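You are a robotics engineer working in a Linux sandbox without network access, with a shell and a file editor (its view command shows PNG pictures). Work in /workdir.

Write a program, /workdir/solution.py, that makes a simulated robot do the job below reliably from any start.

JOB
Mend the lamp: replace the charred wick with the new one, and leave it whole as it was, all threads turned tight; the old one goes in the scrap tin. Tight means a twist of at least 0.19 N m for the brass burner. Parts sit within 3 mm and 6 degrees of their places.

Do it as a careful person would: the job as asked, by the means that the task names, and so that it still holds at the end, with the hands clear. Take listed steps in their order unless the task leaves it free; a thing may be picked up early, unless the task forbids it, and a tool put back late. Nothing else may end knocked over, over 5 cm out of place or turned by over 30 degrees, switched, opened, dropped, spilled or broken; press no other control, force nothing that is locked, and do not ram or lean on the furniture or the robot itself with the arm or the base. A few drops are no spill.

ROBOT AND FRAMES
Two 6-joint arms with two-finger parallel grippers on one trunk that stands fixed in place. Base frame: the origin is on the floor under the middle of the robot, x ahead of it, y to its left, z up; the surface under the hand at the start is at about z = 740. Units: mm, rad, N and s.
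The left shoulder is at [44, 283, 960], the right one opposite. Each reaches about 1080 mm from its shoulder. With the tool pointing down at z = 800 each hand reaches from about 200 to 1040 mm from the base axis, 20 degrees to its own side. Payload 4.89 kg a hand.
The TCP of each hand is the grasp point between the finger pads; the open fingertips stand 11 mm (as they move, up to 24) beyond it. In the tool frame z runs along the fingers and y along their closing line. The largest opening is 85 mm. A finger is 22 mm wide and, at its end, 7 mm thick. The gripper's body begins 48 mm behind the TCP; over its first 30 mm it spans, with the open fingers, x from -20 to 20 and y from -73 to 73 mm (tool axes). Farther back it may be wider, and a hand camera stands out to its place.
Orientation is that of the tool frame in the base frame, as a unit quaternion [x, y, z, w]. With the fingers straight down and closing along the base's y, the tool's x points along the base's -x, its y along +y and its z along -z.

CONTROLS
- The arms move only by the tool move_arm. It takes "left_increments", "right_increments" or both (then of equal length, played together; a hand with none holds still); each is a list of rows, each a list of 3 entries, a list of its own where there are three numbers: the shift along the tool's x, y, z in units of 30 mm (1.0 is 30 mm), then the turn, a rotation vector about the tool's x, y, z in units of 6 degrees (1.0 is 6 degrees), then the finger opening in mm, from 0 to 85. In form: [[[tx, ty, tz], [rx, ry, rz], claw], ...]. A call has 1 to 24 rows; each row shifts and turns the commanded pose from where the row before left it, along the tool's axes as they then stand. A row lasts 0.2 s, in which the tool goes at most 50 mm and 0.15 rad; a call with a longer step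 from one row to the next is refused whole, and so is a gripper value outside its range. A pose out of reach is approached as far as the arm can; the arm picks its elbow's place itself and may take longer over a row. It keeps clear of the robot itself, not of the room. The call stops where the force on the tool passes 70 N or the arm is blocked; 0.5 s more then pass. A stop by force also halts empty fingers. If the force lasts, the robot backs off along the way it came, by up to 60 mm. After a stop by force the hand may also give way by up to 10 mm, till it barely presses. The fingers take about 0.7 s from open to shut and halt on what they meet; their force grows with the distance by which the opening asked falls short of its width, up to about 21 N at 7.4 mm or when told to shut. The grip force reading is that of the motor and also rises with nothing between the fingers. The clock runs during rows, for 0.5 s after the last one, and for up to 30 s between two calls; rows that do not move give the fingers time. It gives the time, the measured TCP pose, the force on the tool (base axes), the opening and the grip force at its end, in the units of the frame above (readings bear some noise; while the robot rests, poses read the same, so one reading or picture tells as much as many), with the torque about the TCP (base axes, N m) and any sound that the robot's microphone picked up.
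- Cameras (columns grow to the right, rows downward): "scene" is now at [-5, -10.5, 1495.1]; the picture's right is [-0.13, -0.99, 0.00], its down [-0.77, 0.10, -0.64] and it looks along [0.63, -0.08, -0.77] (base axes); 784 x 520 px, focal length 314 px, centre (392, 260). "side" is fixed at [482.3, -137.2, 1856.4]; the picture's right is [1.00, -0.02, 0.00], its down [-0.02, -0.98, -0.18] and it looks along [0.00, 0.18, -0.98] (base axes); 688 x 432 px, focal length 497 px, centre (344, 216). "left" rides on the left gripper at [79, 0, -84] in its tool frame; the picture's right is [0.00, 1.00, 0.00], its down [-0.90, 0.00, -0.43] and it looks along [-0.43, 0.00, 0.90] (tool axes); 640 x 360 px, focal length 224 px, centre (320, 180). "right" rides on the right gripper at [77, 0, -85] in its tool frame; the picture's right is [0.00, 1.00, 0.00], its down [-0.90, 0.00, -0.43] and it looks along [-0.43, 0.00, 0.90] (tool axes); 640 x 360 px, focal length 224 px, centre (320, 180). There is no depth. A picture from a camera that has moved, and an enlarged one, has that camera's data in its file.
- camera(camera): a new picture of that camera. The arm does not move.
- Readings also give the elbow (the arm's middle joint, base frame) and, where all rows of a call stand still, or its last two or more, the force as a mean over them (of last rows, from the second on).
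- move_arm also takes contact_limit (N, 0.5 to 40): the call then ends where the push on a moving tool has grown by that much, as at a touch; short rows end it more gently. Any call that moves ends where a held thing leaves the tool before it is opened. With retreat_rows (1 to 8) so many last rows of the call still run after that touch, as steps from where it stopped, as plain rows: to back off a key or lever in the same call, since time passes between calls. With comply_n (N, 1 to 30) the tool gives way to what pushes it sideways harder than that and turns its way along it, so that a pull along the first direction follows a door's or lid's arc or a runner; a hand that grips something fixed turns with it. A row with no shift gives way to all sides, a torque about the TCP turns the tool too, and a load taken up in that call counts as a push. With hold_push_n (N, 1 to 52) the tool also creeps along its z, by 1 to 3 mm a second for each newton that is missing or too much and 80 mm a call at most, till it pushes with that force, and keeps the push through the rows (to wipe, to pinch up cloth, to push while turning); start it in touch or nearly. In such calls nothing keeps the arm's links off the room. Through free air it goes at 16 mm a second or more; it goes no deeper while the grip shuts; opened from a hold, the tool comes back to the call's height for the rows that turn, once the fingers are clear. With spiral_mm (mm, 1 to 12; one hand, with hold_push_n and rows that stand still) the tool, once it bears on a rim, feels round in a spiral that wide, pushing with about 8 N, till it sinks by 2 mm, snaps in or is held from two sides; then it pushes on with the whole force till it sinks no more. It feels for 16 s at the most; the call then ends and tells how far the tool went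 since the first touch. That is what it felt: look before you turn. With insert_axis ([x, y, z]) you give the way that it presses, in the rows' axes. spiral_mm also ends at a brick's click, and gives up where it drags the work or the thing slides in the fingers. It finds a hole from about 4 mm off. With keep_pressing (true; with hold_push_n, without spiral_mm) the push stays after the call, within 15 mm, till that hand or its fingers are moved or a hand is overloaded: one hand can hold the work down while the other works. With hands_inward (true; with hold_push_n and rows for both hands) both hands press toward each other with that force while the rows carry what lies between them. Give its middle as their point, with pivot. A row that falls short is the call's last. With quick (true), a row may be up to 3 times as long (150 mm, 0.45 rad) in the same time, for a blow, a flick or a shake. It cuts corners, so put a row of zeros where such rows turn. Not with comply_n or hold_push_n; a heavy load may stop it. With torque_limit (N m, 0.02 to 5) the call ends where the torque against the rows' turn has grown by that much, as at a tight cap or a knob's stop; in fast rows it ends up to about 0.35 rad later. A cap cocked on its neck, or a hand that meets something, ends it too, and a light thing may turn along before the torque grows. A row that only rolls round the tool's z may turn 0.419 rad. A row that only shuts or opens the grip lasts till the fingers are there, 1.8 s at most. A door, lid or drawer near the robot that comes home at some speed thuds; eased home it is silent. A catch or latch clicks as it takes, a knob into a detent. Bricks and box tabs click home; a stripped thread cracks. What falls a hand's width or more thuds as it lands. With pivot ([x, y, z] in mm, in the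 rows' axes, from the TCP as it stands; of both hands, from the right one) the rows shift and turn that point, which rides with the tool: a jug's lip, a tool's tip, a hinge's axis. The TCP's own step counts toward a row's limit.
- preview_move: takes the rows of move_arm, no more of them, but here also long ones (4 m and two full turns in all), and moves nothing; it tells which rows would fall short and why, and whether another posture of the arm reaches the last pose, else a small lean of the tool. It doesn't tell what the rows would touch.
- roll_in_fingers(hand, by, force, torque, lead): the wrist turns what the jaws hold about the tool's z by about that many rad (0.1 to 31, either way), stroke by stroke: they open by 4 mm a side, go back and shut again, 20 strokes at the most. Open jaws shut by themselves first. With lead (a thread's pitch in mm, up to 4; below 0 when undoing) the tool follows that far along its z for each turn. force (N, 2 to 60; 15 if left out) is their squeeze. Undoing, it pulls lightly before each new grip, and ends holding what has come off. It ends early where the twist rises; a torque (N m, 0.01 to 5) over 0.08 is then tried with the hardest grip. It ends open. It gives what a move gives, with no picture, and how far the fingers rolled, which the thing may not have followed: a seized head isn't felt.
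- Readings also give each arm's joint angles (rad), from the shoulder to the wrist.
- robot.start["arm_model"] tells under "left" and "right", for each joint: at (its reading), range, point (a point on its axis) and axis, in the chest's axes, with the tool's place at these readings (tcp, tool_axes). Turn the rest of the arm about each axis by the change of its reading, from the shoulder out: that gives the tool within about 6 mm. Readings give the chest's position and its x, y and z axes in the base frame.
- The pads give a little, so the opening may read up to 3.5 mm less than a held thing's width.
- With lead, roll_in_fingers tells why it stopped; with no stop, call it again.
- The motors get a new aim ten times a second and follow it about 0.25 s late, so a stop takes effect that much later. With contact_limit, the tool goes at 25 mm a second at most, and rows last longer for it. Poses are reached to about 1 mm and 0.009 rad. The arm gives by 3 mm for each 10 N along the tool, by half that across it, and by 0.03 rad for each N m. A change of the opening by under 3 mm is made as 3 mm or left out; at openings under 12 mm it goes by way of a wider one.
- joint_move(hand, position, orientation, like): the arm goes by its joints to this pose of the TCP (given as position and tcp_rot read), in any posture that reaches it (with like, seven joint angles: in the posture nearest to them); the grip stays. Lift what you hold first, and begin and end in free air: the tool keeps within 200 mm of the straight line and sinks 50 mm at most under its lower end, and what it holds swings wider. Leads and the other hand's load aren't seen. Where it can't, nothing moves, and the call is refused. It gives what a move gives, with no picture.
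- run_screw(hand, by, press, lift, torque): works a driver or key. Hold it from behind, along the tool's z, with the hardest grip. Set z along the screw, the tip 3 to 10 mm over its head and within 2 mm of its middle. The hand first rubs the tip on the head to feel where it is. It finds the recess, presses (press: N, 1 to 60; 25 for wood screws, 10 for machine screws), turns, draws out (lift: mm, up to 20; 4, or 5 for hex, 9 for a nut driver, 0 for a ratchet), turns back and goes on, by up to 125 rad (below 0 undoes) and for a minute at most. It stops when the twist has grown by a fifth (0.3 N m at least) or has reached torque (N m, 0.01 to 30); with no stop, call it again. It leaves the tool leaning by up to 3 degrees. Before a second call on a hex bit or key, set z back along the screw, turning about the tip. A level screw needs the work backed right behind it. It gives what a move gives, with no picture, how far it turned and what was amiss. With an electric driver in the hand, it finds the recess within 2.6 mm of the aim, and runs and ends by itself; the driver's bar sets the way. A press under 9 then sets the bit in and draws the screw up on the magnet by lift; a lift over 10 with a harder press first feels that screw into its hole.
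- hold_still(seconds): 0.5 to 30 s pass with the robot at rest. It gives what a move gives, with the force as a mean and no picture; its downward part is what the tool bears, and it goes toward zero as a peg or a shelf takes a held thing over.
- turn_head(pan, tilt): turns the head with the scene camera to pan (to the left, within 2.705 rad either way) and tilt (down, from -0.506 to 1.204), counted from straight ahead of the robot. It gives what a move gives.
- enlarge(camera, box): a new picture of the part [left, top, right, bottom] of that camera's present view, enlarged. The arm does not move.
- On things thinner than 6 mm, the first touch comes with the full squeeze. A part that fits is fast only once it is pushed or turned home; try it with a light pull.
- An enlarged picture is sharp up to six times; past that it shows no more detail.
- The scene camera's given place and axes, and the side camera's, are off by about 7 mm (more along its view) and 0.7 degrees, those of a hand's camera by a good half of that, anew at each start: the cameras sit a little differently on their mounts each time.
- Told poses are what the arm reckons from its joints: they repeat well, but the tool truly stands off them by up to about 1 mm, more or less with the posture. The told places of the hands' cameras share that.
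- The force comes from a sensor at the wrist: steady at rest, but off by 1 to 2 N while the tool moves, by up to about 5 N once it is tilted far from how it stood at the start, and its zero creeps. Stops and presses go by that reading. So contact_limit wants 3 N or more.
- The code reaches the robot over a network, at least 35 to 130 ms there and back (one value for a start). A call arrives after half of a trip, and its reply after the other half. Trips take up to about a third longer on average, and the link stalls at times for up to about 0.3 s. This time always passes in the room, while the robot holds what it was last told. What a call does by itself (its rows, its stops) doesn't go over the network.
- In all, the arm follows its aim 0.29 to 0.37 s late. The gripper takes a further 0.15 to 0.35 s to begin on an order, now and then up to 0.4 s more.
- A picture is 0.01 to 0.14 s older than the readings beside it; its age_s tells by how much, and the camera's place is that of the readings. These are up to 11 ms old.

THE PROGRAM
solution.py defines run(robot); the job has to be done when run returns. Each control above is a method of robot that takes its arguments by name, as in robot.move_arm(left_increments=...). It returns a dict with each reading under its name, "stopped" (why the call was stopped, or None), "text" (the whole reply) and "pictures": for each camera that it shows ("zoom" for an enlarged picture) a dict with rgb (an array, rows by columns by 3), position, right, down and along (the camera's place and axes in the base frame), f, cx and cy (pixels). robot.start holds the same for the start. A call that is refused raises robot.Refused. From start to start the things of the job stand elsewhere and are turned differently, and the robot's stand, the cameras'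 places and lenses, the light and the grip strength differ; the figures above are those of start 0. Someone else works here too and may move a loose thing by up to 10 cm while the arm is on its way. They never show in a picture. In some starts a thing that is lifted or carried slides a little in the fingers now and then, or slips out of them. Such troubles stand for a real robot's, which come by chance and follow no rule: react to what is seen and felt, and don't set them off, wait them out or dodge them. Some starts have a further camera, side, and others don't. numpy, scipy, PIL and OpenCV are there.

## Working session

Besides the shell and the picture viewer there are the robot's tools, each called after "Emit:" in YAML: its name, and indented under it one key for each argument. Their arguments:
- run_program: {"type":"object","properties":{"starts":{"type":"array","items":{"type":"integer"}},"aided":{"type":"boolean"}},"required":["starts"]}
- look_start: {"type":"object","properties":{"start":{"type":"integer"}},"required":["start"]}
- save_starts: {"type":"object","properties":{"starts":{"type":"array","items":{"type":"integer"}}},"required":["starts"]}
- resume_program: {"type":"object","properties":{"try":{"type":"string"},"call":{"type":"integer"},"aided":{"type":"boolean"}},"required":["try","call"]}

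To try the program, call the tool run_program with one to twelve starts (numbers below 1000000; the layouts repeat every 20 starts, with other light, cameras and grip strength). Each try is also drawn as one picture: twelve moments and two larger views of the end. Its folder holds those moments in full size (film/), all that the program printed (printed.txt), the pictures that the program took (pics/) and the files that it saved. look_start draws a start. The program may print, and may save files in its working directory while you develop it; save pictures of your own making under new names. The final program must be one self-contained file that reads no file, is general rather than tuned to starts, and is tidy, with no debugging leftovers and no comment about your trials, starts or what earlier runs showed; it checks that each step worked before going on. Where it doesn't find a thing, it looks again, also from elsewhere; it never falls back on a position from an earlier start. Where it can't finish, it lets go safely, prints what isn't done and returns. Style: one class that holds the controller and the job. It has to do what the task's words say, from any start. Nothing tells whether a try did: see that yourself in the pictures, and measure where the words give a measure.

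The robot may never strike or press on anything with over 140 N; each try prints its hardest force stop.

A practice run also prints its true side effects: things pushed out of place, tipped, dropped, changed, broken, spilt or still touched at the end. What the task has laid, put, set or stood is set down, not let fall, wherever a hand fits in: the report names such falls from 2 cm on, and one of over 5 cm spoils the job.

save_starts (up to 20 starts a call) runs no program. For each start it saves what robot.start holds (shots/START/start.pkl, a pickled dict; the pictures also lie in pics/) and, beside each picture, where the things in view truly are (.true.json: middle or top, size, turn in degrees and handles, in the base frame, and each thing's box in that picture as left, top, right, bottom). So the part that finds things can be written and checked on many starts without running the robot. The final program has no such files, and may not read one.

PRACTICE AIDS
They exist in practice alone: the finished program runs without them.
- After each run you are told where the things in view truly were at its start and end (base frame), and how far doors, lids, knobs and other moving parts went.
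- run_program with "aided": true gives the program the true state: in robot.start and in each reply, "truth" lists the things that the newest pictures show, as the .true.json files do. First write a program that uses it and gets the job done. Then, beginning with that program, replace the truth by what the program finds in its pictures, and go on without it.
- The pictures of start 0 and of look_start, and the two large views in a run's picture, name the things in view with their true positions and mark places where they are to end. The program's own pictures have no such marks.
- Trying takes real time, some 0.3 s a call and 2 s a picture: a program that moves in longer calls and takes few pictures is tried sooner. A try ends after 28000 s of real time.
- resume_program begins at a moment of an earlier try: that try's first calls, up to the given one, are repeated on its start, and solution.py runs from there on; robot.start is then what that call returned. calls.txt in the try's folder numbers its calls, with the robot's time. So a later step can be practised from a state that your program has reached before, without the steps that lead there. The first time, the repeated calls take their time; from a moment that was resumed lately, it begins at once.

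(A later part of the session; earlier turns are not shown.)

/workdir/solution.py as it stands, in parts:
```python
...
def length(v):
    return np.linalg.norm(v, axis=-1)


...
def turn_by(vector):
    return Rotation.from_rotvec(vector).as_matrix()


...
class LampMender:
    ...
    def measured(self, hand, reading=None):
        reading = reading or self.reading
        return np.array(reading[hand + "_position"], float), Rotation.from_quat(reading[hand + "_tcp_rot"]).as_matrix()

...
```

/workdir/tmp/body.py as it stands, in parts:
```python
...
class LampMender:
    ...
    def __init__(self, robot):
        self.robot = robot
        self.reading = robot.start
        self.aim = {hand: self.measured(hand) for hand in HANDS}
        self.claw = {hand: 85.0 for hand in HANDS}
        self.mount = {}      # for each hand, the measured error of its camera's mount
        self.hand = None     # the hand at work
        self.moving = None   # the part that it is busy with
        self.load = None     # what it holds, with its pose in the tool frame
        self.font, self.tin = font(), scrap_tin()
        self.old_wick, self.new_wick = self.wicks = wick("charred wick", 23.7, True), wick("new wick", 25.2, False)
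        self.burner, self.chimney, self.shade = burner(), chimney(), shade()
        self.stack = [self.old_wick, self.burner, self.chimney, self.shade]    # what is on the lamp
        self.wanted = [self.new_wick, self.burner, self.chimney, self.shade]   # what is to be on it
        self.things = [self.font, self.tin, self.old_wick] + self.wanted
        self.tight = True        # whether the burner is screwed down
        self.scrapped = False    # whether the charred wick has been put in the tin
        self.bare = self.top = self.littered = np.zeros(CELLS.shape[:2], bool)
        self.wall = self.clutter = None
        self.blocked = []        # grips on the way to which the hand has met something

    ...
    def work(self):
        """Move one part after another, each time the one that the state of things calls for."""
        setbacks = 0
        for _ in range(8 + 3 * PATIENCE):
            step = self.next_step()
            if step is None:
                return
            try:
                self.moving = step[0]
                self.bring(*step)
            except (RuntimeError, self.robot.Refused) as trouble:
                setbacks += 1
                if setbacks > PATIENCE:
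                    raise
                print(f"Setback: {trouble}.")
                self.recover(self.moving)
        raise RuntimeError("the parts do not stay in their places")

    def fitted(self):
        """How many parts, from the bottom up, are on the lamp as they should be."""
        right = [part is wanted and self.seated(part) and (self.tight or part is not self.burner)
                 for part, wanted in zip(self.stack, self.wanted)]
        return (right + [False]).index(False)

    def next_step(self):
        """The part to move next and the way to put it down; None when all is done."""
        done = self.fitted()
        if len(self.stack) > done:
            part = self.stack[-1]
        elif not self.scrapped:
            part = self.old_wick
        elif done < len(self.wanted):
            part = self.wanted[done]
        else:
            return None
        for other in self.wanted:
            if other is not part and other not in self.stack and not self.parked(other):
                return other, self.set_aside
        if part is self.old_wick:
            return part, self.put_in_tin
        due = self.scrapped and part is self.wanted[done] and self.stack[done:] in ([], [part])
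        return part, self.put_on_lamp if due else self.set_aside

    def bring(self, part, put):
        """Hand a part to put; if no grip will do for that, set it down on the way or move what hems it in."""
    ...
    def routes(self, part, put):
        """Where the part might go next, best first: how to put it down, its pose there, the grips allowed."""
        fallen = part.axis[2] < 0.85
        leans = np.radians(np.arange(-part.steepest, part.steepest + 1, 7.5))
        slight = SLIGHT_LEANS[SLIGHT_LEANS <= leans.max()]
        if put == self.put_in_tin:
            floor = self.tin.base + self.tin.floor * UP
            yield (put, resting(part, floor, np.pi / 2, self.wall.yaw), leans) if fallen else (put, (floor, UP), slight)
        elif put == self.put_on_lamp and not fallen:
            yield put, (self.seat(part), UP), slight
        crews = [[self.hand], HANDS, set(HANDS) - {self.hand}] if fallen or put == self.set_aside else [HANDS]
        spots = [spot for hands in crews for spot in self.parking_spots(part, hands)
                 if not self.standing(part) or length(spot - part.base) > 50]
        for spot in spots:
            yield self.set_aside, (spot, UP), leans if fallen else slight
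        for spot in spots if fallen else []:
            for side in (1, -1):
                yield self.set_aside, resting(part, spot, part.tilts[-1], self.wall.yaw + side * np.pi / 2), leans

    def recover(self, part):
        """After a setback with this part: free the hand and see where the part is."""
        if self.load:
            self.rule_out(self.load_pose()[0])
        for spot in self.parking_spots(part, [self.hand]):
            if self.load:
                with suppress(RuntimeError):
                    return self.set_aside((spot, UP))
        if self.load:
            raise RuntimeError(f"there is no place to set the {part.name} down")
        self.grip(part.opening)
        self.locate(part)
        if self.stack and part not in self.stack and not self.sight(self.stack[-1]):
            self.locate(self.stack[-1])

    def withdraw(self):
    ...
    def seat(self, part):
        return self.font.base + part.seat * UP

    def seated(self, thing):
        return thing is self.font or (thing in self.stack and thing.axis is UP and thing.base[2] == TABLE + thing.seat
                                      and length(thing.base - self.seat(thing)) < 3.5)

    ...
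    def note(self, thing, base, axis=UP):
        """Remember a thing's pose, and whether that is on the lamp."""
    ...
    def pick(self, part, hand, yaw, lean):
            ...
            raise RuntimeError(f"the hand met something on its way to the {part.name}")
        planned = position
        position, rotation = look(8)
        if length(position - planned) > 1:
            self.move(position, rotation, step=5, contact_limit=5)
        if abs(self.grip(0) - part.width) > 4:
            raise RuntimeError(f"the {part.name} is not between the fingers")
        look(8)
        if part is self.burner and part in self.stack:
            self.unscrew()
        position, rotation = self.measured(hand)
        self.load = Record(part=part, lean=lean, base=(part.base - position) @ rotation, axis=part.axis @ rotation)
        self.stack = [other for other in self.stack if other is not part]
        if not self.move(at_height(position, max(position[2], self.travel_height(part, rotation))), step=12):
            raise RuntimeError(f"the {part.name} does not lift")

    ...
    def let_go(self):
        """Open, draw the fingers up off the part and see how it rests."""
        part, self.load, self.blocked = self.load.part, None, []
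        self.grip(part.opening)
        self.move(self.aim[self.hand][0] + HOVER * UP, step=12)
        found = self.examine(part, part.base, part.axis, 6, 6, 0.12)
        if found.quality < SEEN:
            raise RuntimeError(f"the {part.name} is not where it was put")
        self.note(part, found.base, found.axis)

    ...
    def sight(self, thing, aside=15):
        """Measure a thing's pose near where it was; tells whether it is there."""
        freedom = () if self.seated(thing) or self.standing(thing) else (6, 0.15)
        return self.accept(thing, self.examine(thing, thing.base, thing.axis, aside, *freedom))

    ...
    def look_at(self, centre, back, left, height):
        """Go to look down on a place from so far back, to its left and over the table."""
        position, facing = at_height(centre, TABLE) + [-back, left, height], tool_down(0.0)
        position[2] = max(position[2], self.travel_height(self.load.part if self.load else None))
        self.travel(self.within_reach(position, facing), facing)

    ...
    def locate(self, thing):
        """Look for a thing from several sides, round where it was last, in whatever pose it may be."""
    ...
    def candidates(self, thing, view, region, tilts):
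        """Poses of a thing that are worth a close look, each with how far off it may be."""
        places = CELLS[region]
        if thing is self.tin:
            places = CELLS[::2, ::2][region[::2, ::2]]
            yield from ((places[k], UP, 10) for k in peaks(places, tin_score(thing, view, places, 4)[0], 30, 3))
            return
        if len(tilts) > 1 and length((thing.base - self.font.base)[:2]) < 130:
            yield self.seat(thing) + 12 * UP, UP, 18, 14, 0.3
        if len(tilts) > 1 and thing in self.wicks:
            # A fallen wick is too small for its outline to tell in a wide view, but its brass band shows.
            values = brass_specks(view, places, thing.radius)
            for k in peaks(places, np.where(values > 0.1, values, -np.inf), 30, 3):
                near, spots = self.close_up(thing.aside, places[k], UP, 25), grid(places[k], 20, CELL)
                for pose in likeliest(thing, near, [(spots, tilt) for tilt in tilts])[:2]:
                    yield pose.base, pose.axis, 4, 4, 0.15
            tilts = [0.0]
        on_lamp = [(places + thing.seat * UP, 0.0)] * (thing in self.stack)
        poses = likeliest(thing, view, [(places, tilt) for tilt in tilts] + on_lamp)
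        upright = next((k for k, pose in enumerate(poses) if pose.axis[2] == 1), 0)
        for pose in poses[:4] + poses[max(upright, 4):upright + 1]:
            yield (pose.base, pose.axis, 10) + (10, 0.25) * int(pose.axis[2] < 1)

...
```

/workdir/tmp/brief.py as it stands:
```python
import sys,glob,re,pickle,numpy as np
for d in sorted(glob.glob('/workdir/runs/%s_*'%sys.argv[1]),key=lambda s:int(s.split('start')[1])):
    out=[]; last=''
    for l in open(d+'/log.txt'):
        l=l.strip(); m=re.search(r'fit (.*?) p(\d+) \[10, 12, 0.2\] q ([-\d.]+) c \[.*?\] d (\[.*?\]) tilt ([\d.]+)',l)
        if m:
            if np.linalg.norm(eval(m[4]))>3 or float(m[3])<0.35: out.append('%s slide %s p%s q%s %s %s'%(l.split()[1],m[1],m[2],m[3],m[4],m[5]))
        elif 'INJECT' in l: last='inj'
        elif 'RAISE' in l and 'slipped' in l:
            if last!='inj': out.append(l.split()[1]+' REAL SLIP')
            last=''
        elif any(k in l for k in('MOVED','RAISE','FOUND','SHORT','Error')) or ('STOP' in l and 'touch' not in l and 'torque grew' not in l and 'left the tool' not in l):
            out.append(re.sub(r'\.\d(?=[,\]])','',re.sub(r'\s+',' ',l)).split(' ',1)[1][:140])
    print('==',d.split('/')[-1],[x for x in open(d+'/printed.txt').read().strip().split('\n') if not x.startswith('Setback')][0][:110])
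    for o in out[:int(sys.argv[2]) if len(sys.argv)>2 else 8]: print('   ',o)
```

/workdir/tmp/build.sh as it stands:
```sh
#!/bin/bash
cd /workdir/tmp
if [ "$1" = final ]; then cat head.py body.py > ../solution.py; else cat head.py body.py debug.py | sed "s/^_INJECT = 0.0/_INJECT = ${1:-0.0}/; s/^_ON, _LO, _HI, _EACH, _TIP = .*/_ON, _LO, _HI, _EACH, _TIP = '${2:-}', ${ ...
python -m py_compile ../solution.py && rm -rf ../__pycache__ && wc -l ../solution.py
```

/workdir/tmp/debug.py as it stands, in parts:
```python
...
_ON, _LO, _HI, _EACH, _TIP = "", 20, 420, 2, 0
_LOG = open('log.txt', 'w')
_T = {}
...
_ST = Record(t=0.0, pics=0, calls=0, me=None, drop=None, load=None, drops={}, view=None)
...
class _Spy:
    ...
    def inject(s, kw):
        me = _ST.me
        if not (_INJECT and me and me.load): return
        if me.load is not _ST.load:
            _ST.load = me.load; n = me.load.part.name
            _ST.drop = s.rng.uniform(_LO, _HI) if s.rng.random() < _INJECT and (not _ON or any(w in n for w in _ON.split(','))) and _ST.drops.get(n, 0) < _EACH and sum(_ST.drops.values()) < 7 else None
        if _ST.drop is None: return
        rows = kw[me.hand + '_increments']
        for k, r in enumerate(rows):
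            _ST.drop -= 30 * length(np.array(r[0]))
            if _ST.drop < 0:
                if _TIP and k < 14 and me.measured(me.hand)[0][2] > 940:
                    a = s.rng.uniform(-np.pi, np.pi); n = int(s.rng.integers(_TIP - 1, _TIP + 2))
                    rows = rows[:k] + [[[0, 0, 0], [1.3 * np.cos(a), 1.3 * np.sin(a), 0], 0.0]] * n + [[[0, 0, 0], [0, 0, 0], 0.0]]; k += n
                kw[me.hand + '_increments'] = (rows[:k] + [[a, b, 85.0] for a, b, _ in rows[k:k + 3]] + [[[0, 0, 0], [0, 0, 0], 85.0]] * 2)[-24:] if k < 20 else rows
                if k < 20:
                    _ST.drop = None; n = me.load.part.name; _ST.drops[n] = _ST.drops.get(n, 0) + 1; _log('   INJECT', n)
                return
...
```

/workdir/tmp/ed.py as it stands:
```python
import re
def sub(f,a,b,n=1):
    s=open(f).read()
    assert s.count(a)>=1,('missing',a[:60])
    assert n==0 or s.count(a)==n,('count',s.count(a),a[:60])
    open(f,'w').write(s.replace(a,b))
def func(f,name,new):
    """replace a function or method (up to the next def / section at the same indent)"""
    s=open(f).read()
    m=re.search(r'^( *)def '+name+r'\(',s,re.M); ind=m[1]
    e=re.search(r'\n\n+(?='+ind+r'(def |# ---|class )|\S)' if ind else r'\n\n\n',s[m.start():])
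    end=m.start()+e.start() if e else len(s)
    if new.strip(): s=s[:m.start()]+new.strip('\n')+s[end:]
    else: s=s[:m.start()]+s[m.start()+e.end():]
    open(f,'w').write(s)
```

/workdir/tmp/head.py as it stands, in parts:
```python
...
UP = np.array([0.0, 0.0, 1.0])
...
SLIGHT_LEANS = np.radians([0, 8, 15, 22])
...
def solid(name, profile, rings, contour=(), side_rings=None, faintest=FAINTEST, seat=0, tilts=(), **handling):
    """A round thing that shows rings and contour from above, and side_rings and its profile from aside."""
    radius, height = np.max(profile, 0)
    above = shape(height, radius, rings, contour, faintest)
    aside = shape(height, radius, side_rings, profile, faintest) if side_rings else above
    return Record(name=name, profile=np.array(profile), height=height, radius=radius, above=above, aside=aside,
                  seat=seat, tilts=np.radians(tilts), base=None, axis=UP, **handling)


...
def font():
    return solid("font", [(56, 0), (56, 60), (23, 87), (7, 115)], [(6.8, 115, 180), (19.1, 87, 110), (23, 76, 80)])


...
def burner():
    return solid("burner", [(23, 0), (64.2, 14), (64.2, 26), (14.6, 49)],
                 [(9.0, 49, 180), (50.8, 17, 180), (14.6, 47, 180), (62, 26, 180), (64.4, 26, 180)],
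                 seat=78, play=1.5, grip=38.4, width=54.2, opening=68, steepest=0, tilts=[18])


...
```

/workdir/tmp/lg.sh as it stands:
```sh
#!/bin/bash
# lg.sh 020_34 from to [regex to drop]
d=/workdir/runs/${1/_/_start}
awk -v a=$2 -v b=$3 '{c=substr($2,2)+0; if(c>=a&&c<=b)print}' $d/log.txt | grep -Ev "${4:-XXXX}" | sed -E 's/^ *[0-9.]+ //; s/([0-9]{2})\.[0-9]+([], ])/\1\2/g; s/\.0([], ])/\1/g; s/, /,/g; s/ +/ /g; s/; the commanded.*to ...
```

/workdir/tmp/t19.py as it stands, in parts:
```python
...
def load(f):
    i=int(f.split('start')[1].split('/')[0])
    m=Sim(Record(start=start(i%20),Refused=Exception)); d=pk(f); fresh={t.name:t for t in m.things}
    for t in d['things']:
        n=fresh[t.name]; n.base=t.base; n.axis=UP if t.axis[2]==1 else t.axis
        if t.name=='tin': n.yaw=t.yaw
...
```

```bash
cd /workdir/tmp; cat > e31.py <<'EOF'
from ed import *
B='body.py'; H='head.py'
sub(H,"seat=seat, tilts=np.radians(tilts), base=None, axis=UP, **handling)","seat=seat, tilts=np.radians(tilts), base=None, axis=UP, dropped=False, **handling)")
sub(H,"width=54.2, opening=68, steepest=0,","width=54.2, opening=68, steepest=45,")
sub(B,"""            try:
                self.moving = step[0]
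                self.bring(*step)
""","""            try:
                self.moving = part = step[0]
                fell_on_lamp = part.dropped and part in self.stack
                self.bring(*step)
                if fell_on_lamp:
                    self.check_lamp()
""")
sub(B,"""        right = [part is wanted and self.seated(part) and (self.tight or part is not self.burner)
""","""        right = [part is wanted and self.seated(part) and not part.dropped and (self.tight or part is not self.burner)
""")
sub(B,"and self.stack[done:] in ([], [part])","and part not in self.stack")
sub(B,"slight = SLIGHT_LEANS[SLIGHT_LEANS <= leans.max()]","slight = [0.0] if part is self.burner else SLIGHT_LEANS")
sub(B,"""        if self.stack and part not in self.stack and not self.sight(self.stack[-1]):
            self.locate(self.stack[-1])
""","""        if part not in self.stack:
            self.check_lamp()

    def check_lamp(self):
        \"\"\"See that the topmost part of the lamp has not been knocked out of its place.\"\"\"
        part = ([self.font] + self.stack)[-1]
        self.look_at(part.base, 0, 0, part.seat + part.height + 130)
        if not self.sight(part):
            self.locate(part)
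""")
sub(B,"if part is self.burner and part in self.stack:","if part is self.burner and part in self.stack and part.axis[2] > 0.99:")
sub(B,"""        part, self.load, self.blocked = self.load.part, None, []
""","""        part, self.load, self.blocked = self.load.part, None, []
        part.dropped = False
""")
sub(B,"""            self.load = None
            raise RuntimeError(f"the {part.name} slipped""","""            part.dropped, self.load = True, None
            raise RuntimeError(f"the {part.name} slipped""")
sub(B,"""            yield self.seat(thing) + 12 * UP, UP, 18, 14, 0.3
""","""            # It may have fallen back on the lamp, or hang there askew.
            yield self.seat(thing) + 12 * UP, UP, 18, 14, 0.3
            yield self.seat(thing) + 12 * UP, UP, 15 + 0.45 * thing.height, 12 + 0.25 * thing.height, 1.1
""")
EOF
python e31.py; cat > t24.py <<'EOF'
from t19 import *
m=load(sorted(glob.glob('/workdir/runs/021_start111/state_*'))[-1])
for h in range(0,360,30):
    m=load(sorted(glob.glob('/workdir/runs/021_start111/state_*'))[-1])
    a=np.array([.68*np.cos(np.radians(h)),.68*np.sin(np.radians(h)),.733]); b=m.burner
    m.note(b,m.font.base+a*[19,19,0]+121*UP-24.5*a,a); m.moving=b
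    try: m.bring(b,m.set_aside)
    except RuntimeError as e: print(e,end='')
    print(h,m.trace)
EOF
python t24.py
```

```text
0 ['bu:l0/22U']
30 ['bu:l5/14U']
60 ['bu:l36/14U']
90 ['bu:l-65/-14U']
120 ['bu:l-36/-14U']
150 ['bu:l-5/-14U']
180 ['bu:l0/-22U']
210 ['bu:l5/-14U']
240 ['bu:l35/-14U']
270 ['bu:l65/-14U']
300 ['bu:l-36/14U']
330 ['bu:l-6/14U']
```

```bash
cd /workdir/tmp; cat > e32.py <<'EOF'
from ed import *
D='debug.py'
sub(D,"""        for k, r in enumerate(rows):
            _ST.drop -= 30 * length(np.array(r[0]))
""","""        p, R = me.measured(me.hand)
        for k, r in enumerate(rows):
            p = p + 30 * R @ np.array(r[0]); R = R @ turn_by(np.radians(6) * np.array(r[1]))
            if _NEAR and length((p - me.font.base)[:2]) > _NEAR: continue
            _ST.drop -= 30 * length(np.array(r[0]))
""")
sub(D,"_LOG = open","_NEAR = 0\n_LOG = open")
sub(D,"""_ST.drop = s.rng.uniform(_LO, _HI) if""","""_ST.drop = s.rng.uniform(_LO, _HI) if not (_NEAR and me.load.part.dropped) and""")
sub('build.sh','s/^_ON,','s/^_NEAR = 0/_NEAR = ${7:-0}/; s/^_ON,')
EOF
python e32.py; ./build.sh 0.6 "" 30 170 2 1 45; grep -n "^_NEAR\|^_ON\|^_INJ" ../solution.py
```

```text
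1420 ../solution.py
1298:_INJECT = 0.6
1299:_ON, _LO, _HI, _EACH, _TIP = '', 30, 170, 2, 1
1300:_NEAR = 45
```

Emit:
run_program:
  starts: [36,37,38,39,40,41]
  aided: true

```text
start 36: the program ran to its end; ended at 373 s after 232 calls; force stops 0; side effects: none; picture: runs/022_start36/film.png
truly, at the start (base frame, mm): oil lamp font middle [765.0, -78.0, 797.0], turned -39.0 degrees; wick middle [708.0, 194.0, 755.0], turned -130.0 degrees; glass chimney middle [765.0, -78.0, 896.0], turned -39.0 degrees; milk glass shade middle [765.0, -78.0, 890.0], turned -39.0 degrees; brass burner middle [765.0, -78.0, 842.0], turned -39.0 degrees; scrap tin top [711.0, -249.0, 744.0], turned -85.0 degrees; scrap tin middle [711.0, -249.0, 751.0], turned -85.0 degrees; brass stem middle [645.0, -530.0, 762.0], turned -90.0 degrees
truly, at the end (base frame, mm): oil lamp font middle [764.0, -78.0, 797.0], turned -40.0 degrees; wick middle [764.0, -78.0, 842.0], turned -131.0 degrees; glass chimney middle [765.0, -78.0, 896.0], turned -38.0 degrees; milk glass shade middle [763.0, -78.0, 891.0], turned -46.0 degrees; brass burner middle [764.0, -78.0, 843.0], turned 47.0 degrees; charred wick middle [710.0, -249.0, 759.0], turned -37.0 degrees; scrap tin top [711.0, -249.0, 744.0], turned -85.0 degrees; scrap tin middle [711.0, -249.0, 751.0], turned -85.0 degrees; tree leaflet middle [1026.0, -219.0, 873.0], turned 90.0 degrees
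Setback: the shade slipped out of the fingers.
The lamp is mended.
real 753 s, cpu 28 s, robot 372 s, pics 68, calls 232

start 37: the program ran to its end; ended at 178 s after 121 calls; force stops 0; side effects: none; picture: runs/022_start37/film.png
truly, at the start (base frame, mm): oil lamp font middle [797.0, 239.0, 797.0], turned -79.0 degrees; wick middle [720.0, 344.0, 755.0], turned -41.0 degrees; glass chimney middle [797.0, 239.0, 896.0], turned -79.0 degrees; milk glass shade middle [797.0, 239.0, 890.0], turned -79.0 degrees; brass burner middle [797.0, 239.0, 842.0], turned -79.0 degrees; scrap tin top [807.0, -150.0, 744.0], turned -102.0 degrees; scrap tin middle [807.0, -150.0, 751.0], turned -102.0 degrees
truly, at the end (base frame, mm): oil lamp font middle [799.0, 239.0, 797.0], turned -80.0 degrees; wick middle [720.0, 344.0, 755.0], turned -41.0 degrees; glass chimney middle [652.0, -103.0, 805.0], turned -67.0 degrees; milk glass shade middle [648.0, 191.0, 792.0], turned -74.0 degrees; brass burner middle [799.0, 239.0, 842.0], turned -80.0 degrees; charred wick middle [798.0, 239.0, 842.0], turned -90.0 degrees; scrap tin top [807.0, -150.0, 744.0], turned -102.0 degrees; scrap tin middle [807.0, -150.0, 751.0], turned -102.0 degrees
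Setback: the shade slipped out of the fingers.
Setback: the shade slipped out of the fingers.
Setback: the chimney slipped out of the fingers.
Setback: the arm was stopped on its way.
Stopped: there is no place to set the chimney down. Not done: the new wick is not fitted; the burner is not fitted; the chimney is not fitted; the shade is not fitted; the charred wick is not in the tin.
real 421 s, cpu 33 s, robot 178 s, pics 51, calls 121

start 38: the program ran to its end; ended at 418 s after 275 calls; force stops 0; side effects: none; picture: runs/022_start38/film.png
truly, at the start (base frame, mm): oil lamp font middle [575.0, 106.0, 797.0], turned -14.0 degrees; wick middle [390.0, 113.0, 755.0], turned 31.0 degrees; glass chimney middle [575.0, 106.0, 896.0], turned -14.0 degrees; milk glass shade middle [575.0, 106.0, 890.0], turned -14.0 degrees; brass burner middle [575.0, 106.0, 842.0], turned -14.0 degrees; scrap tin top [759.0, -154.0, 744.0], turned -6.0 degrees; lamp leaflet middle [718.0, 377.0, 873.0], turned -45.0 degrees; scrap tin middle [759.0, -154.0, 751.0], turned -6.0 degrees
truly, at the end (base frame, mm): oil lamp font middle [578.0, 107.0, 797.0], turned -20.0 degrees; wick middle [578.0, 107.0, 842.0], turned 24.0 degrees; glass chimney middle [591.0, -24.0, 766.0], turned -101.0 degrees; milk glass shade middle [753.0, 25.0, 792.0], turned -14.0 degrees; brass burner middle [578.0, 107.0, 843.0], turned 75.0 degrees; charred wick middle [757.0, -160.0, 756.0], turned 134.0 degrees; scrap tin top [759.0, -154.0, 744.0], turned -6.0 degrees; lamp leaflet middle [718.0, 377.0, 873.0], turned -45.0 degrees
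Setback: the chimney slipped out of the fingers.
Setback: the charred wick slipped out of the fingers.
Setback: the chimney slipped out of the fingers.
Stopped: cannot find the chimney. Not done: the chimney is not fitted; the shade is not fitted.
real 864 s, cpu 40 s, robot 418 s, pics 99, calls 275

start 39: the program ran to its end; ended at 486 s after 312 calls; force stops 0; side effects: none; picture: runs/022_start39/film.png
truly, at the start (base frame, mm): oil lamp font middle [705.0, -60.0, 797.0], turned -107.0 degrees; wick middle [624.0, 234.0, 755.0], turned -95.0 degrees; glass chimney middle [705.0, -60.0, 896.0], turned -107.0 degrees; milk glass shade middle [705.0, -60.0, 890.0], turned -107.0 degrees; brass burner middle [705.0, -60.0, 842.0], turned -107.0 degrees; scrap tin top [657.0, -275.0, 744.0], turned -84.0 degrees; scrap tin middle [657.0, -275.0, 751.0], turned -84.0 degrees; brass stem middle [595.0, -480.0, 762.0], turned -90.0 degrees; scrolled arm middle [733.0, -507.0, 781.0], turned 0.0 degrees; scrolled arm middle [733.0, -549.0, 781.0], turned 0.0 degrees; ruby bead middle [595.0, -547.0, 754.0], turned -90.0 degrees
truly, at the end (base frame, mm): oil lamp font middle [706.0, -60.0, 797.0], turned -107.0 degrees; wick middle [707.0, -61.0, 842.0], turned -115.0 degrees; glass chimney middle [707.0, -60.0, 896.0], turned -112.0 degrees; milk glass shade middle [705.0, -60.0, 891.0], turned -105.0 degrees; brass burner middle [706.0, -60.0, 843.0], turned -41.0 degrees; charred wick middle [654.0, -276.0, 759.0], turned -105.0 degrees; scrap tin top [657.0, -275.0, 744.0], turned -84.0 degrees; tree leaflet middle [976.0, -169.0, 873.0], turned 90.0 degrees; scrap tin middle [657.0, -275.0, 751.0], turned -84.0 degrees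; brass stem middle [595.0, -480.0, 762.0], turned -90.0 degrees; ruby bead middle [595.0, -547.0, 754.0], turned -90.0 degrees
Setback: the burner slipped out of the fingers.
Setback: the new wick slipped out of the fingers.
Setback: the new wick slipped out of the fingers.
The lamp is mended.
real 991 s, cpu 37 s, robot 486 s, pics 101, calls 312

start 40: the program ran to its end; ended at 386 s after 235 calls; force stops 0; side effects: none; picture: runs/022_start40/film.png
truly, at the start (base frame, mm): oil lamp font middle [538.0, -63.0, 797.0], turned -9.0 degrees; wick middle [459.0, 134.0, 755.0], turned -170.0 degrees; glass chimney middle [538.0, -63.0, 896.0], turned -9.0 degrees; milk glass shade middle [538.0, -63.0, 890.0], turned -9.0 degrees; brass burner middle [538.0, -63.0, 842.0], turned -9.0 degrees; scrap tin top [676.0, -242.0, 744.0], turned -119.0 degrees; scrap tin middle [676.0, -242.0, 751.0], turned -119.0 degrees; lamp leaflet middle [874.0, 209.0, 873.0], turned -90.0 degrees; tree leaflet middle [876.0, -219.0, 873.0], turned 90.0 degrees; scrolled arm middle [633.0, -557.0, 781.0], turned 0.0 degrees; brass stem middle [495.0, -530.0, 762.0], turned -90.0 degrees
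truly, at the end (base frame, mm): oil lamp font middle [539.0, -65.0, 797.0], turned -7.0 degrees; wick middle [539.0, -65.0, 842.0], turned -169.0 degrees; glass chimney middle [539.0, -66.0, 896.0], turned -10.0 degrees; milk glass shade middle [539.0, -65.0, 891.0], turned -9.0 degrees; brass burner middle [539.0, -65.0, 843.0], turned -70.0 degrees; charred wick middle [677.0, -242.0, 759.0], turned -9.0 degrees; scrap tin top [676.0, -242.0, 744.0], turned -119.0 degrees; scrap tin middle [676.0, -242.0, 751.0], turned -119.0 degrees
Setback: the burner slipped out of the fingers.
The lamp is mended.
real 835 s, cpu 26 s, robot 386 s, pics 67, calls 235

start 41: the program ran to its end; ended at 149 s after 111 calls; force stops 0; side effects: none; picture: runs/022_start41/film.png
truly, at the start (base frame, mm): oil lamp font middle [754.0, 270.0, 797.0], turned -81.0 degrees; wick middle [866.0, 409.0, 755.0], turned 35.0 degrees; glass chimney middle [754.0, 270.0, 896.0], turned -81.0 degrees; milk glass shade middle [754.0, 270.0, 890.0], turned -81.0 degrees; brass burner middle [754.0, 270.0, 842.0], turned -81.0 degrees; scrap tin top [727.0, 39.0, 744.0], turned 169.0 degrees; scrap tin middle [727.0, 39.0, 751.0], turned 169.0 degrees
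truly, at the end (base frame, mm): oil lamp font middle [754.0, 270.0, 797.0], turned -81.0 degrees; wick middle [866.0, 409.0, 755.0], turned 35.0 degrees; glass chimney middle [677.0, 122.0, 767.0], turned 102.0 degrees; milk glass shade middle [632.0, 193.0, 792.0], turned -79.0 degrees; brass burner middle [754.0, 270.0, 842.0], turned -81.0 degrees; charred wick middle [754.0, 270.0, 842.0], turned -81.0 degrees; scrap tin top [727.0, 37.0, 744.0], turned 169.0 degrees; scrap tin middle [727.0, 37.0, 751.0], turned 169.0 degrees; lamp leaflet middle [1024.0, 359.0, 873.0], turned -90.0 degrees
Setback: the shade slipped out of the fingers.
Setback: the chimney slipped out of the fingers.
Stopped: cannot find the chimney. Not done: the new wick is not fitted; the burner is not fitted; the chimney is not fitted; the shade is not fitted; the charred wick is not in the tin.
real 315 s, cpu 38 s, robot 149 s, pics 59, calls 111
```

```bash
cd /workdir/tmp; python brief.py 022 14 | grep -v "^ *c[0-9]* slide"; ./lg.sh 022_37 62 125 "grip|MOVED|fit.*search" | cut -c1-150
```

```text
== 022_start36 The lamp is mended.
    c39 FOUND shade [762, -88, 895] axis [0.01, 0.21, 0.98] truth [763, -89, 895] 11 stack 4
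== 022_start37 Stopped: there is no place to set the chimney down. Not done: the new wick is not fitted; the burner is not fi
    c40 FOUND shade [797, 239, 890] axis [0, 0, 1] truth [797, 239, 890] 0 stack 4
    c47 REAL SLIP
    c54 FOUND shade [797, 239, 890] axis [0, 0, 1] truth [797, 239, 890] 0 stack 4
    c97 FOUND chimney [799, 244, 892] axis [-0.02, -0.03, 1] truth [797, 239, 896] 0 stack 3
    c106 MOVED oil lamp font [797, 240, 797] -> [803, 350, 800] tilt 86 since c105
    c106 MOVED brass burner [797, 240, 842] -> [807, 395, 803] tilt 86 since c105
    c106 MOVED charred wick [797, 239, 842] -> [807, 395, 803] tilt 86 since c105
    c107 SHORT [825, 455, 882] for [824, 455, 867] [-0.22, 0.75, 0, 1.21, 1.97, 1.57, -0.21]
    c107 RAISE the arm was stopped on its way
    c108 SHORT [826, 455, 983] for [825, 455, 999] [-0.22, 0.68, 0, 1.05, 1.74, 1.57, -0.21]
    c110 MOVED oil lamp font [805, 350, 800] -> [799, 239, 797] tilt 0 since c109
    c110 MOVED brass burner [809, 395, 803] -> [799, 239, 842] tilt 0 since c109
    c110 MOVED charred wick [809, 395, 802] -> [798, 239, 842] tilt 0 since c109
    c111 SHORT [617, -9, 881] for [616, -8, 867] [0.47, 0.61, 0, 1.45, 2.08, 1.57, 0.47]
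== 022_start38 Stopped: cannot find the chimney. Not done: the chimney is not fitted; the shade is not fitted.
    c50 MOVED glass chimney [564, 110, 931] -> [570, 100, 898] tilt 8 since c49
    c55 FOUND chimney [571, 100, 897] axis [-0.11, -0.11, 0.99] truth [570, 100, 898] 8 stack 3
    c135 FOUND charred wick [672, -56, 752] axis [0.44, -0, 0.01] truth [672, -55, 752] 90 stack 0
    c197 MOVED oil lamp font [575, 106, 797] -> [580, 107, 798] tilt 0 since c196
    c214 SHORT [578, 106, 856] for [578, 106, 856] [0.32, 0.45, 0, 1, 2.25, 1.57, 1]
    c271 RAISE cannot find the chimney
== 022_start39 The lamp is mended.
    c94 FOUND burner [814, 143, 764] axis [0, 0, 1] truth [815, 144, 764] 0 stack 1
    c138 FOUND new wick [706, -60, 842] axis [0, 0, 1] truth [706, -60, 842] 0 stack 1
    c184 FOUND new wick [706, -60, 842] axis [0, 0, 1] truth [706, -60, 842] 0 stack 1
== 022_start40 The lamp is mended.
    c91 FOUND burner [538, -65, 846] axis [0, 0, 1] truth [538, -64, 846] 0 stack 2
== 022_start41 Stopped: cannot find the chimney. Not done: the new wick is not fitted; the burner is not fitted; the chimney 
    c39 FOUND shade [754, 268, 890] axis [0, 0, 1] truth [755, 269, 890] 0 stack 4
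    c107 RAISE cannot find the chimney
c63 > check_load
c64 fit shade check_load p29 [10,12,0.2] q 0.45 c [648,192,805] d [0.45,0.17,-0.52] tilt 0.19 ERR [0.4,1.3,-0.2] ttilt 0
c66 STOP row 6 (left hand): touch [648,191,842] F [0.2,-0.5,-1.6] Tz 0.02 w 52.0
c66 at [648,191,842] F [0.2,-0.5,-1.6]
c66 > let_go
c69 fit shade let_go p30 [6,6,0.12] q 0.78 c [648,192,792] d [0.4,-0.15,-0.55] tilt 0.13 ERR [0.38,0.96,-0.05] ttilt 0
c72 fit chimney sight p31 [15] q 0.79 c [797,240,896] d [1.2,-2.9,0] tilt 0 ERR [-0,1.3,0] ttilt 0
c72 > bring chimney set_aside
c72 < plan chimney [[824,456,740],[0,0,1]] = ['left',0.01,0]
c72 > pick chimney left 0.01 0.0
c74 fit chimney sight p32 [15] q 0.7 c [797,240,896] d [0.11,0.53,0] tilt 0 ERR [0.1,1.9,0] ttilt 0
c76 fit chimney sight p33 [8] q 0.62 c [796,241,896] d [-0.57,0.1,0] tilt 0 ERR [-0.5,2,0] ttilt 0
c78 fit chimney sight p34 [8] q 0.63 c [796,240,896] d [-0.42,-0.69,0] tilt 0 ERR [-0.9,1.3,0] ttilt 0
c79 INJECT chimney
c79 RAISE the chimney slipped out of the fingers
c79 > recover chimney
c80 > locate chimney
c92 fit chimney confirm p43 [8,6,0.15] q 0.21 c [769,227,952] d [23,-16,1.6] tilt 23 ERR [-27,-11,56] ttilt 0
c97 fit chimney confirm p46 [8,6,0.15] q 0.61 c [799,244,892] d [1.3,9.9,-1.5] tilt 1.96 ERR [2.8,5.3,-3.7] ttilt 0
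c97 FOUND chimney [799,244,892] axis [-0.02,-0.03,1] truth [797,239,896] 0 stack 3
c97 > bring chimney set_aside
c97 < plan chimney [[824,456,740],[0,0,1]] = ['left',0.01,0]
c97 > pick chimney left 0.01 0.0
c99 fit chimney sight p47 [15,6,0.15] q 0.71 c [796,240,895] d [-4.9,-6.1,3.5] tilt 0.22 ERR [-0.6,1.1,-0.1] ttilt 0
c102 fit chimney sight p48 [8] q 0.59 c [796,240,896] d [-0.11,0.33,0] tilt 0 ERR [-1,1.4,0] ttilt 0
c104 fit chimney sight p49 [8] q 0.66 c [795,240,896] d [-0.08,-0.14,0] tilt 0 ERR [-1.1,1.2,0] ttilt 0
c105 > lower [824,456,740] [0,0,1]
c107 SHORT [825,455,882] for [824,455,867] [-0.22,0.75,0,1.21,1.97,1.57,-0.21]
c107 RAISE the arm was stopped on its way
c107 > recover chimney
c107 > lower [632,-56,740] [0,0,1]
c108 SHORT [826,455,983] for [825,455,999] [-0.22,0.68,0,1.05,1.74,1.57,-0.21]
c108 > lower [616,-8,740] [0,0,1]
c111 SHORT [617,-9.8,881] for [616,-8.3,867] [0.47,0.61,0,1.45,2.08,1.57,0.47]
c111 > lower [616,448,740] [0,0,1]
c112 SHORT [617,-8,984] for [617,-9.8,999] [0.46,0.52,0,1.31,1.83,1.57,0.47]
c112 > lower [616,-104,740] [0,0,1]
c115 SHORT [617,-105,880] for [616,-104,867] [0.58,0.75,0,1.21,1.97,1.58,0.59]
c115 RAISE there is no place to set the chimney down
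c117 T {'oil lamp font': ([799,239,797],0),'wick': ([720,344,755],0),'glass chimney': ([635,-105,808],18),'milk glass shade': ([648,191,792],0),'brass
c117 > withdraw
c118 STOP row 2 (left hand): touch [617,-105,879] F [0.5,0.1,-0.5] Tz 0.01 w 33.1
```

```bash
cd /workdir/runs/022_start37; ls film | head -20; sed -n '100,112p' calls.txt; ls pics | tail -5; sed -n '/c104 /,/c111 /p' log.txt | cut -c1-200 | grep -v MOVED
```

```text
00_0s.png
01_13s.png
02_32s.png
03_46s.png
04_57s.png
05_70s.png
06_89s.png
07_100s.png
08_115s.png
09_137s.png
10_165s.png
11_178s.png
100 143.9 s move_arm
101 147.6 s move_arm
102 147.7 s enlarge
103 149.9 s move_arm
104 150.0 s enlarge
105 152.0 s move_arm
106 154.3 s move_arm
107 156.2 s move_arm
108 158.0 s move_arm
109 158.9 s move_arm
110 163.4 s move_arm
111 165.4 s move_arm
112 167.1 s move_arm
125_zoom.png
139_left.json
139_left.png
140_scene.json
140_scene.png
 149.9 c104    fit chimney sight p49 [8] q 0.66 c [795.9, 240.2, 896.0] d [-0.08, -0.14, 0.0] tilt 0.0 ERR [-1.1, 1.2, 0.0] ttilt 0
 152.0 c105 > lower [824.0, 456.0, 740.0] [0.0, 0.0, 1.0]
 156.2 c107    SHORT [825.7, 455.7, 882.2] for [824.9, 455.7, 867.6] [-0.22, 0.75, 0.0, 1.21, 1.97, 1.57, -0.21]
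 156.2 c107   RAISE the arm was stopped on its way
 156.2 c107 > recover chimney
 156.2 c107 > lower [632.0, -56.0, 740.0] [0.0, 0.0, 1.0]
 158.0 c108    SHORT [826.1, 455.5, 983.8] for [825.7, 455.7, 999.0] [-0.22, 0.68, 0.0, 1.05, 1.74, 1.57, -0.21]
 158.0 c108 > lower [616.0, -8.0, 740.0] [0.0, 0.0, 1.0]
 165.4 c111    SHORT [617.3, -9.8, 881.9] for [616.9, -8.3, 867.6] [0.47, 0.61, 0.0, 1.45, 2.08, 1.57, 0.47]
```

View /workdir/runs/022_start37/film.png

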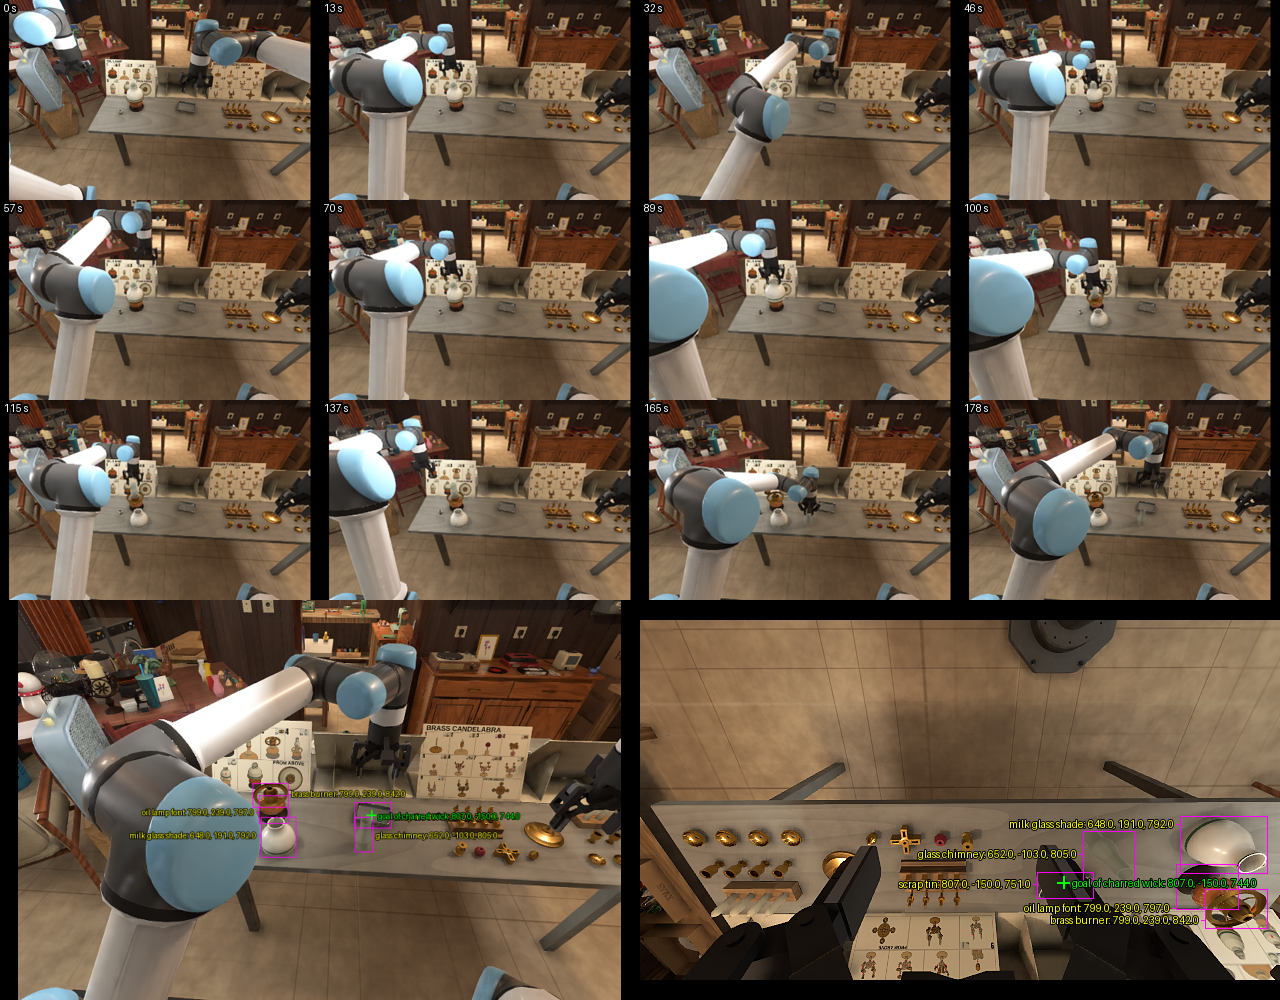

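```bash
cd /workdir; cp solution.py tmp/sol_022.py; cat > solution.py <<'EOF'
import numpy as np
def show(r,tag):
    T={t['name']:(np.round(t['centre']).tolist(),t['tilt']) for t in r.get('truth',[]) if t['name'] in('glass chimney','oil lamp font') and 'centre' in t}
    print(tag,np.round(r['left_position']).tolist(),r['left_ft_force'],r['left_gripper_width'],T,r['stopped'])
def run(robot):
    show(robot.start,'start')
    for k in range(3):
        r=robot.move_arm(left_increments=[[[0,0,-0.36],[0,0,0],0.0]]*(2 if k else 1)); show(r,k)
EOF
```

```text
(no output)
```

Emit:
resume_program:
  try: "022_start37"
  call: 105
  aided: true

```text
start 37: the program ran to its end; ended at 155 s after 3 calls; force stops 0; side effects: ol chimney is still touched; picture: runs/023_start37/film.png
truly, at the start (base frame, mm): oil lamp font middle [797.0, 239.0, 797.0], turned -79.0 degrees; wick middle [720.0, 344.0, 755.0], turned -41.0 degrees; glass chimney middle [797.0, 239.0, 896.0], turned -79.0 degrees; milk glass shade middle [797.0, 239.0, 890.0], turned -79.0 degrees; brass burner middle [797.0, 239.0, 842.0], turned -79.0 degrees; scrap tin top [807.0, -150.0, 744.0], turned -102.0 degrees; scrap tin middle [807.0, -150.0, 751.0], turned -102.0 degrees
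truly, at the end (base frame, mm): oil lamp font middle [797.0, 240.0, 797.0], turned -79.0 degrees; wick middle [720.0, 344.0, 755.0], turned -41.0 degrees; glass chimney middle [797.0, 239.0, 979.0], turned -68.0 degrees; milk glass shade middle [648.0, 191.0, 792.0], turned -74.0 degrees; brass burner middle [797.0, 240.0, 842.0], turned -79.0 degrees; scrap tin top [807.0, -150.0, 744.0], turned -102.0 degrees; lamp leaflet middle [1016.0, 315.0, 873.0], turned -90.0 degrees
start [797.0, 240.0, 999.0] [0.5, 0.1, -1.0] 33.6 {'oil lamp font': ([797.0, 240.0, 797.0], 0), 'glass chimney': ([797.0, 239.0, 925.0], 1)} None
0 [797.0, 240.0, 1009.0] [0.4, -0.5, -1.3] 33.6 {'oil lamp font': ([797.0, 240.0, 797.0], 0), 'glass chimney': ([797.0, 239.0, 936.0], 1)} None
1 [797.0, 240.0, 1031.0] [0.5, -0.4, -1.3] 33.6 {'oil lamp font': ([797.0, 240.0, 797.0], 0), 'glass chimney': ([797.0, 239.0, 957.0], 1)} None
2 [797.0, 240.0, 1052.0] [0.4, -0.1, -0.9] 33.6 {'oil lamp font': ([797.0, 240.0, 797.0], 0), 'glass chimney': ([797.0, 239.0, 979.0], 1)} None
```

```bash
cd /workdir; cat > solution.py <<'EOF'
import numpy as np
def show(r,tag):
    print(tag,np.round(r['left_position']).tolist(),r['left_ft_force'],r['stopped'],'|',[l[:200] for l in r['text'].split('\n') if not l.startswith(('left_','right_','time','chest','head'))][:2])
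def run(robot):
    show(robot.start,'start')
    r=robot.move_arm(left_increments=[[[0,0,-1],[0,0,0],0.0]]*2); show(r,'up60')
    for n in (5,3):
        r=robot.move_arm(left_increments=[[[-1,0,0],[0,0,0],0.0]]*n); show(r,'out%d'%(30*n))
        r=robot.move_arm(left_increments=[[[1,0,0],[0,0,0],0.0]]*2); show(r,'back60')
EOF
```

```text
(no output)
```

Emit:
resume_program:
  try: "022_start37"
  call: 105
  aided: false

```text
start 37: the program ran to its end; ended at 160 s after 5 calls; force stops 0; side effects: ol chimney is still touched; picture: runs/024_start37/film.png
truly, at the start (base frame, mm): oil lamp font middle [797.0, 239.0, 797.0], turned -79.0 degrees; wick middle [720.0, 344.0, 755.0], turned -41.0 degrees; glass chimney middle [797.0, 239.0, 896.0], turned -79.0 degrees; milk glass shade middle [797.0, 239.0, 890.0], turned -79.0 degrees; brass burner middle [797.0, 239.0, 842.0], turned -79.0 degrees; scrap tin top [807.0, -150.0, 744.0], turned -102.0 degrees; scrap tin middle [807.0, -150.0, 751.0], turned -102.0 degrees
truly, at the end (base frame, mm): oil lamp font middle [797.0, 240.0, 797.0], turned -79.0 degrees; wick middle [720.0, 344.0, 755.0], turned -41.0 degrees; glass chimney middle [839.0, 239.0, 983.0], turned -68.0 degrees; milk glass shade middle [648.0, 191.0, 792.0], turned -74.0 degrees; brass burner middle [797.0, 240.0, 842.0], turned -79.0 degrees; charred wick middle [797.0, 239.0, 842.0], turned -79.0 degrees; scrap tin top [807.0, -150.0, 744.0], turned -102.0 degrees; lamp leaflet middle [1016.0, 315.0, 873.0], turned -90.0 degrees
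start [797.0, 240.0, 999.0] [0.5, 0.1, -1.0] None | ["left joints allow a turn about the tool's z of: [3.142, -2.967]"]
up60 [796.0, 240.0, 1058.0] [0.4, 0.0, -1.3] None | ["left joints allow a turn about the tool's z of: [3.142, -2.967]"]
out150 [896.0, 242.0, 1057.0] [0.2, -0.3, -0.7] None | ['left hand out of reach, approached as far as the arm can: row 4 (row 4: joint 3 at its end (1 is at the shoulder); short by 21.0 mm and 0.0 rad)', "left joints allow a turn about the tool's z of: [2.967, -2.967]"]
back60 [835.0, 240.0, 1058.0] [0.4, -0.2, -0.5] None | ["left joints allow a turn about the tool's z of: [2.967, -2.967]"]
out90 [897.0, 241.0, 1057.0] [0.2, 0.0, -0.6] None | ['left hand out of reach, approached as far as the arm can: row 3 (row 3: joint 3 at its end (1 is at the shoulder); short by 29.0 mm and 0.0 rad)', "left joints allow a turn about the tool's z of: [2.967, -2.967]"]
back60 [838.0, 240.0, 1057.0] [0.4, -0.1, -0.9] None | ["left joints allow a turn about the tool's z of: [2.967, -2.967]"]
```

```bash
cd /workdir/tmp; for r in 38 41; do grep -E "fit chimney (search|confirm)" ../runs/022_start$r/log.txt | tail -40 | sed -E 's/.* (search|confirm) (p[0-9]+) (\[.*\]) q ([-0-9.]+) c (\[[^]]*\]).*tilt ([0-9]+).*ERR (\[[^]]*\]).*/\1 \2 q\4 \5 t\6 \7/; s/\.[0-9]([],])/\1/g; s/, /,/g' | awk '{printf "%s; ", $0} END {print "\n"}' | cut -c1-2200; ls ../runs/022_start$r/wide* | xargs -n1 basename | tr '\n' ' '; done
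```

```text
search p23 q0.78 [570,100,898] t7 [0.24,0.08,0.71]; confirm p24 q0.68 [571,100,897] t9 [1,0,-0]; search p75 q0.49 [576,84,899] t19 [-14,108,133]; search p76 q0.6 [558,105,956] t19 [-32,129,190]; confirm p77 q0.26 [553,112,960] t11 [-37,136,194]; search p79 q0.25 [580,129,903] t20 [-10,153,137]; search p80 q0.65 [540,161,957] t27 [-50,185,191]; confirm p81 q0.16 [556,167,960] t32 [-34,191,194]; search p83 q0.19 [596,140,924] t17 [5,164,158]; search p84 q0.64 [638,109,950] t50 [47,133,184]; confirm p85 q0.17 [644,108,947] t43 [53,132,181]; search p87 q0.18 [562,106,919] t17 [-28,130,153]; search p88 q0.68 [588,54,943] t54 [-2,78,177]; confirm p89 q0.2 [573,61,947] t64 [-17,85,181]; search p91 q0.19 [614,86,918] t19 [23,110,152]; search p92 q0.67 [641,172,912] t48 [50,196,146]; confirm p93 q0.14 [625,168,900] t39 [34,192,134]; search p95 q0.32 [586,140,910] t17 [-4,164,144]; search p96 q0.7 [547,50,893] t43 [-43,74,127]; confirm p97 q0.26 [534,50,903] t49 [-56,74,137]; 

wide_022.jpg wide_039.jpg wide_045.jpg wide_074.jpg wide_078.jpg wide_082.jpg wide_086.jpg wide_090.jpg wide_094.jpg search p30 q0.25 [742,247,896] t16 [65,125,129]; search p31 q0.84 [813,243,961] t39 [136,121,194]; confirm p32 q0.13 [812,248,961] t47 [135,126,194]; search p34 q0.26 [742,288,920] t22 [65,166,153]; search p35 q0.65 [698,323,899] t50 [21,201,132]; confirm p36 q0.17 [710,333,903] t49 [33,211,136]; search p38 q0.24 [747,249,901] t16 [70,127,134]; search p39 q0.58 [690,216,897] t50 [13,94,130]; search p40 q0.15 [744,533,803] t32 [67,411,36]; search p41 q0.3 [701,548,818] t68 [24,426,51]; search p42 q0.24 [713,-180,818] t39 [36,-302,51]; search p43 q0.2 [579,469,807] t56 [-97,347,40]; search p44 q0.14 [586,407,805] t0 [-90,285,38]; confirm p45 q0.2 [682,217,900] t47 [5,95,133]; search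 p47 q0.3 [790,235,924] t21 [113,113,157]; search p48 q0.7 [780,239,974] t46 [103,117,207]; confirm p49 q0.2 [773,240,964] t38 [96,118,197]; search p51 q0.21 [750,285,897] t16 [73,163,130]; search p52 q0.63 [718,342,881] t44 [41,220,114]; confirm p53 q0.19 [724,335,875] t38 [47,213,108]; search p55 q0.22 [736,241,912] t21 [59,119,145]; search p56 q0.65 [698,155,914] t43 [21,33,147]; confirm p57 q0.07 [690,148,921] t47 [13,26,154]; 

wide_017.jpg wide_029.jpg wide_033.jpg wide_037.jpg wide_046.jpg wide_050.jpg wide_054.jpg 
```

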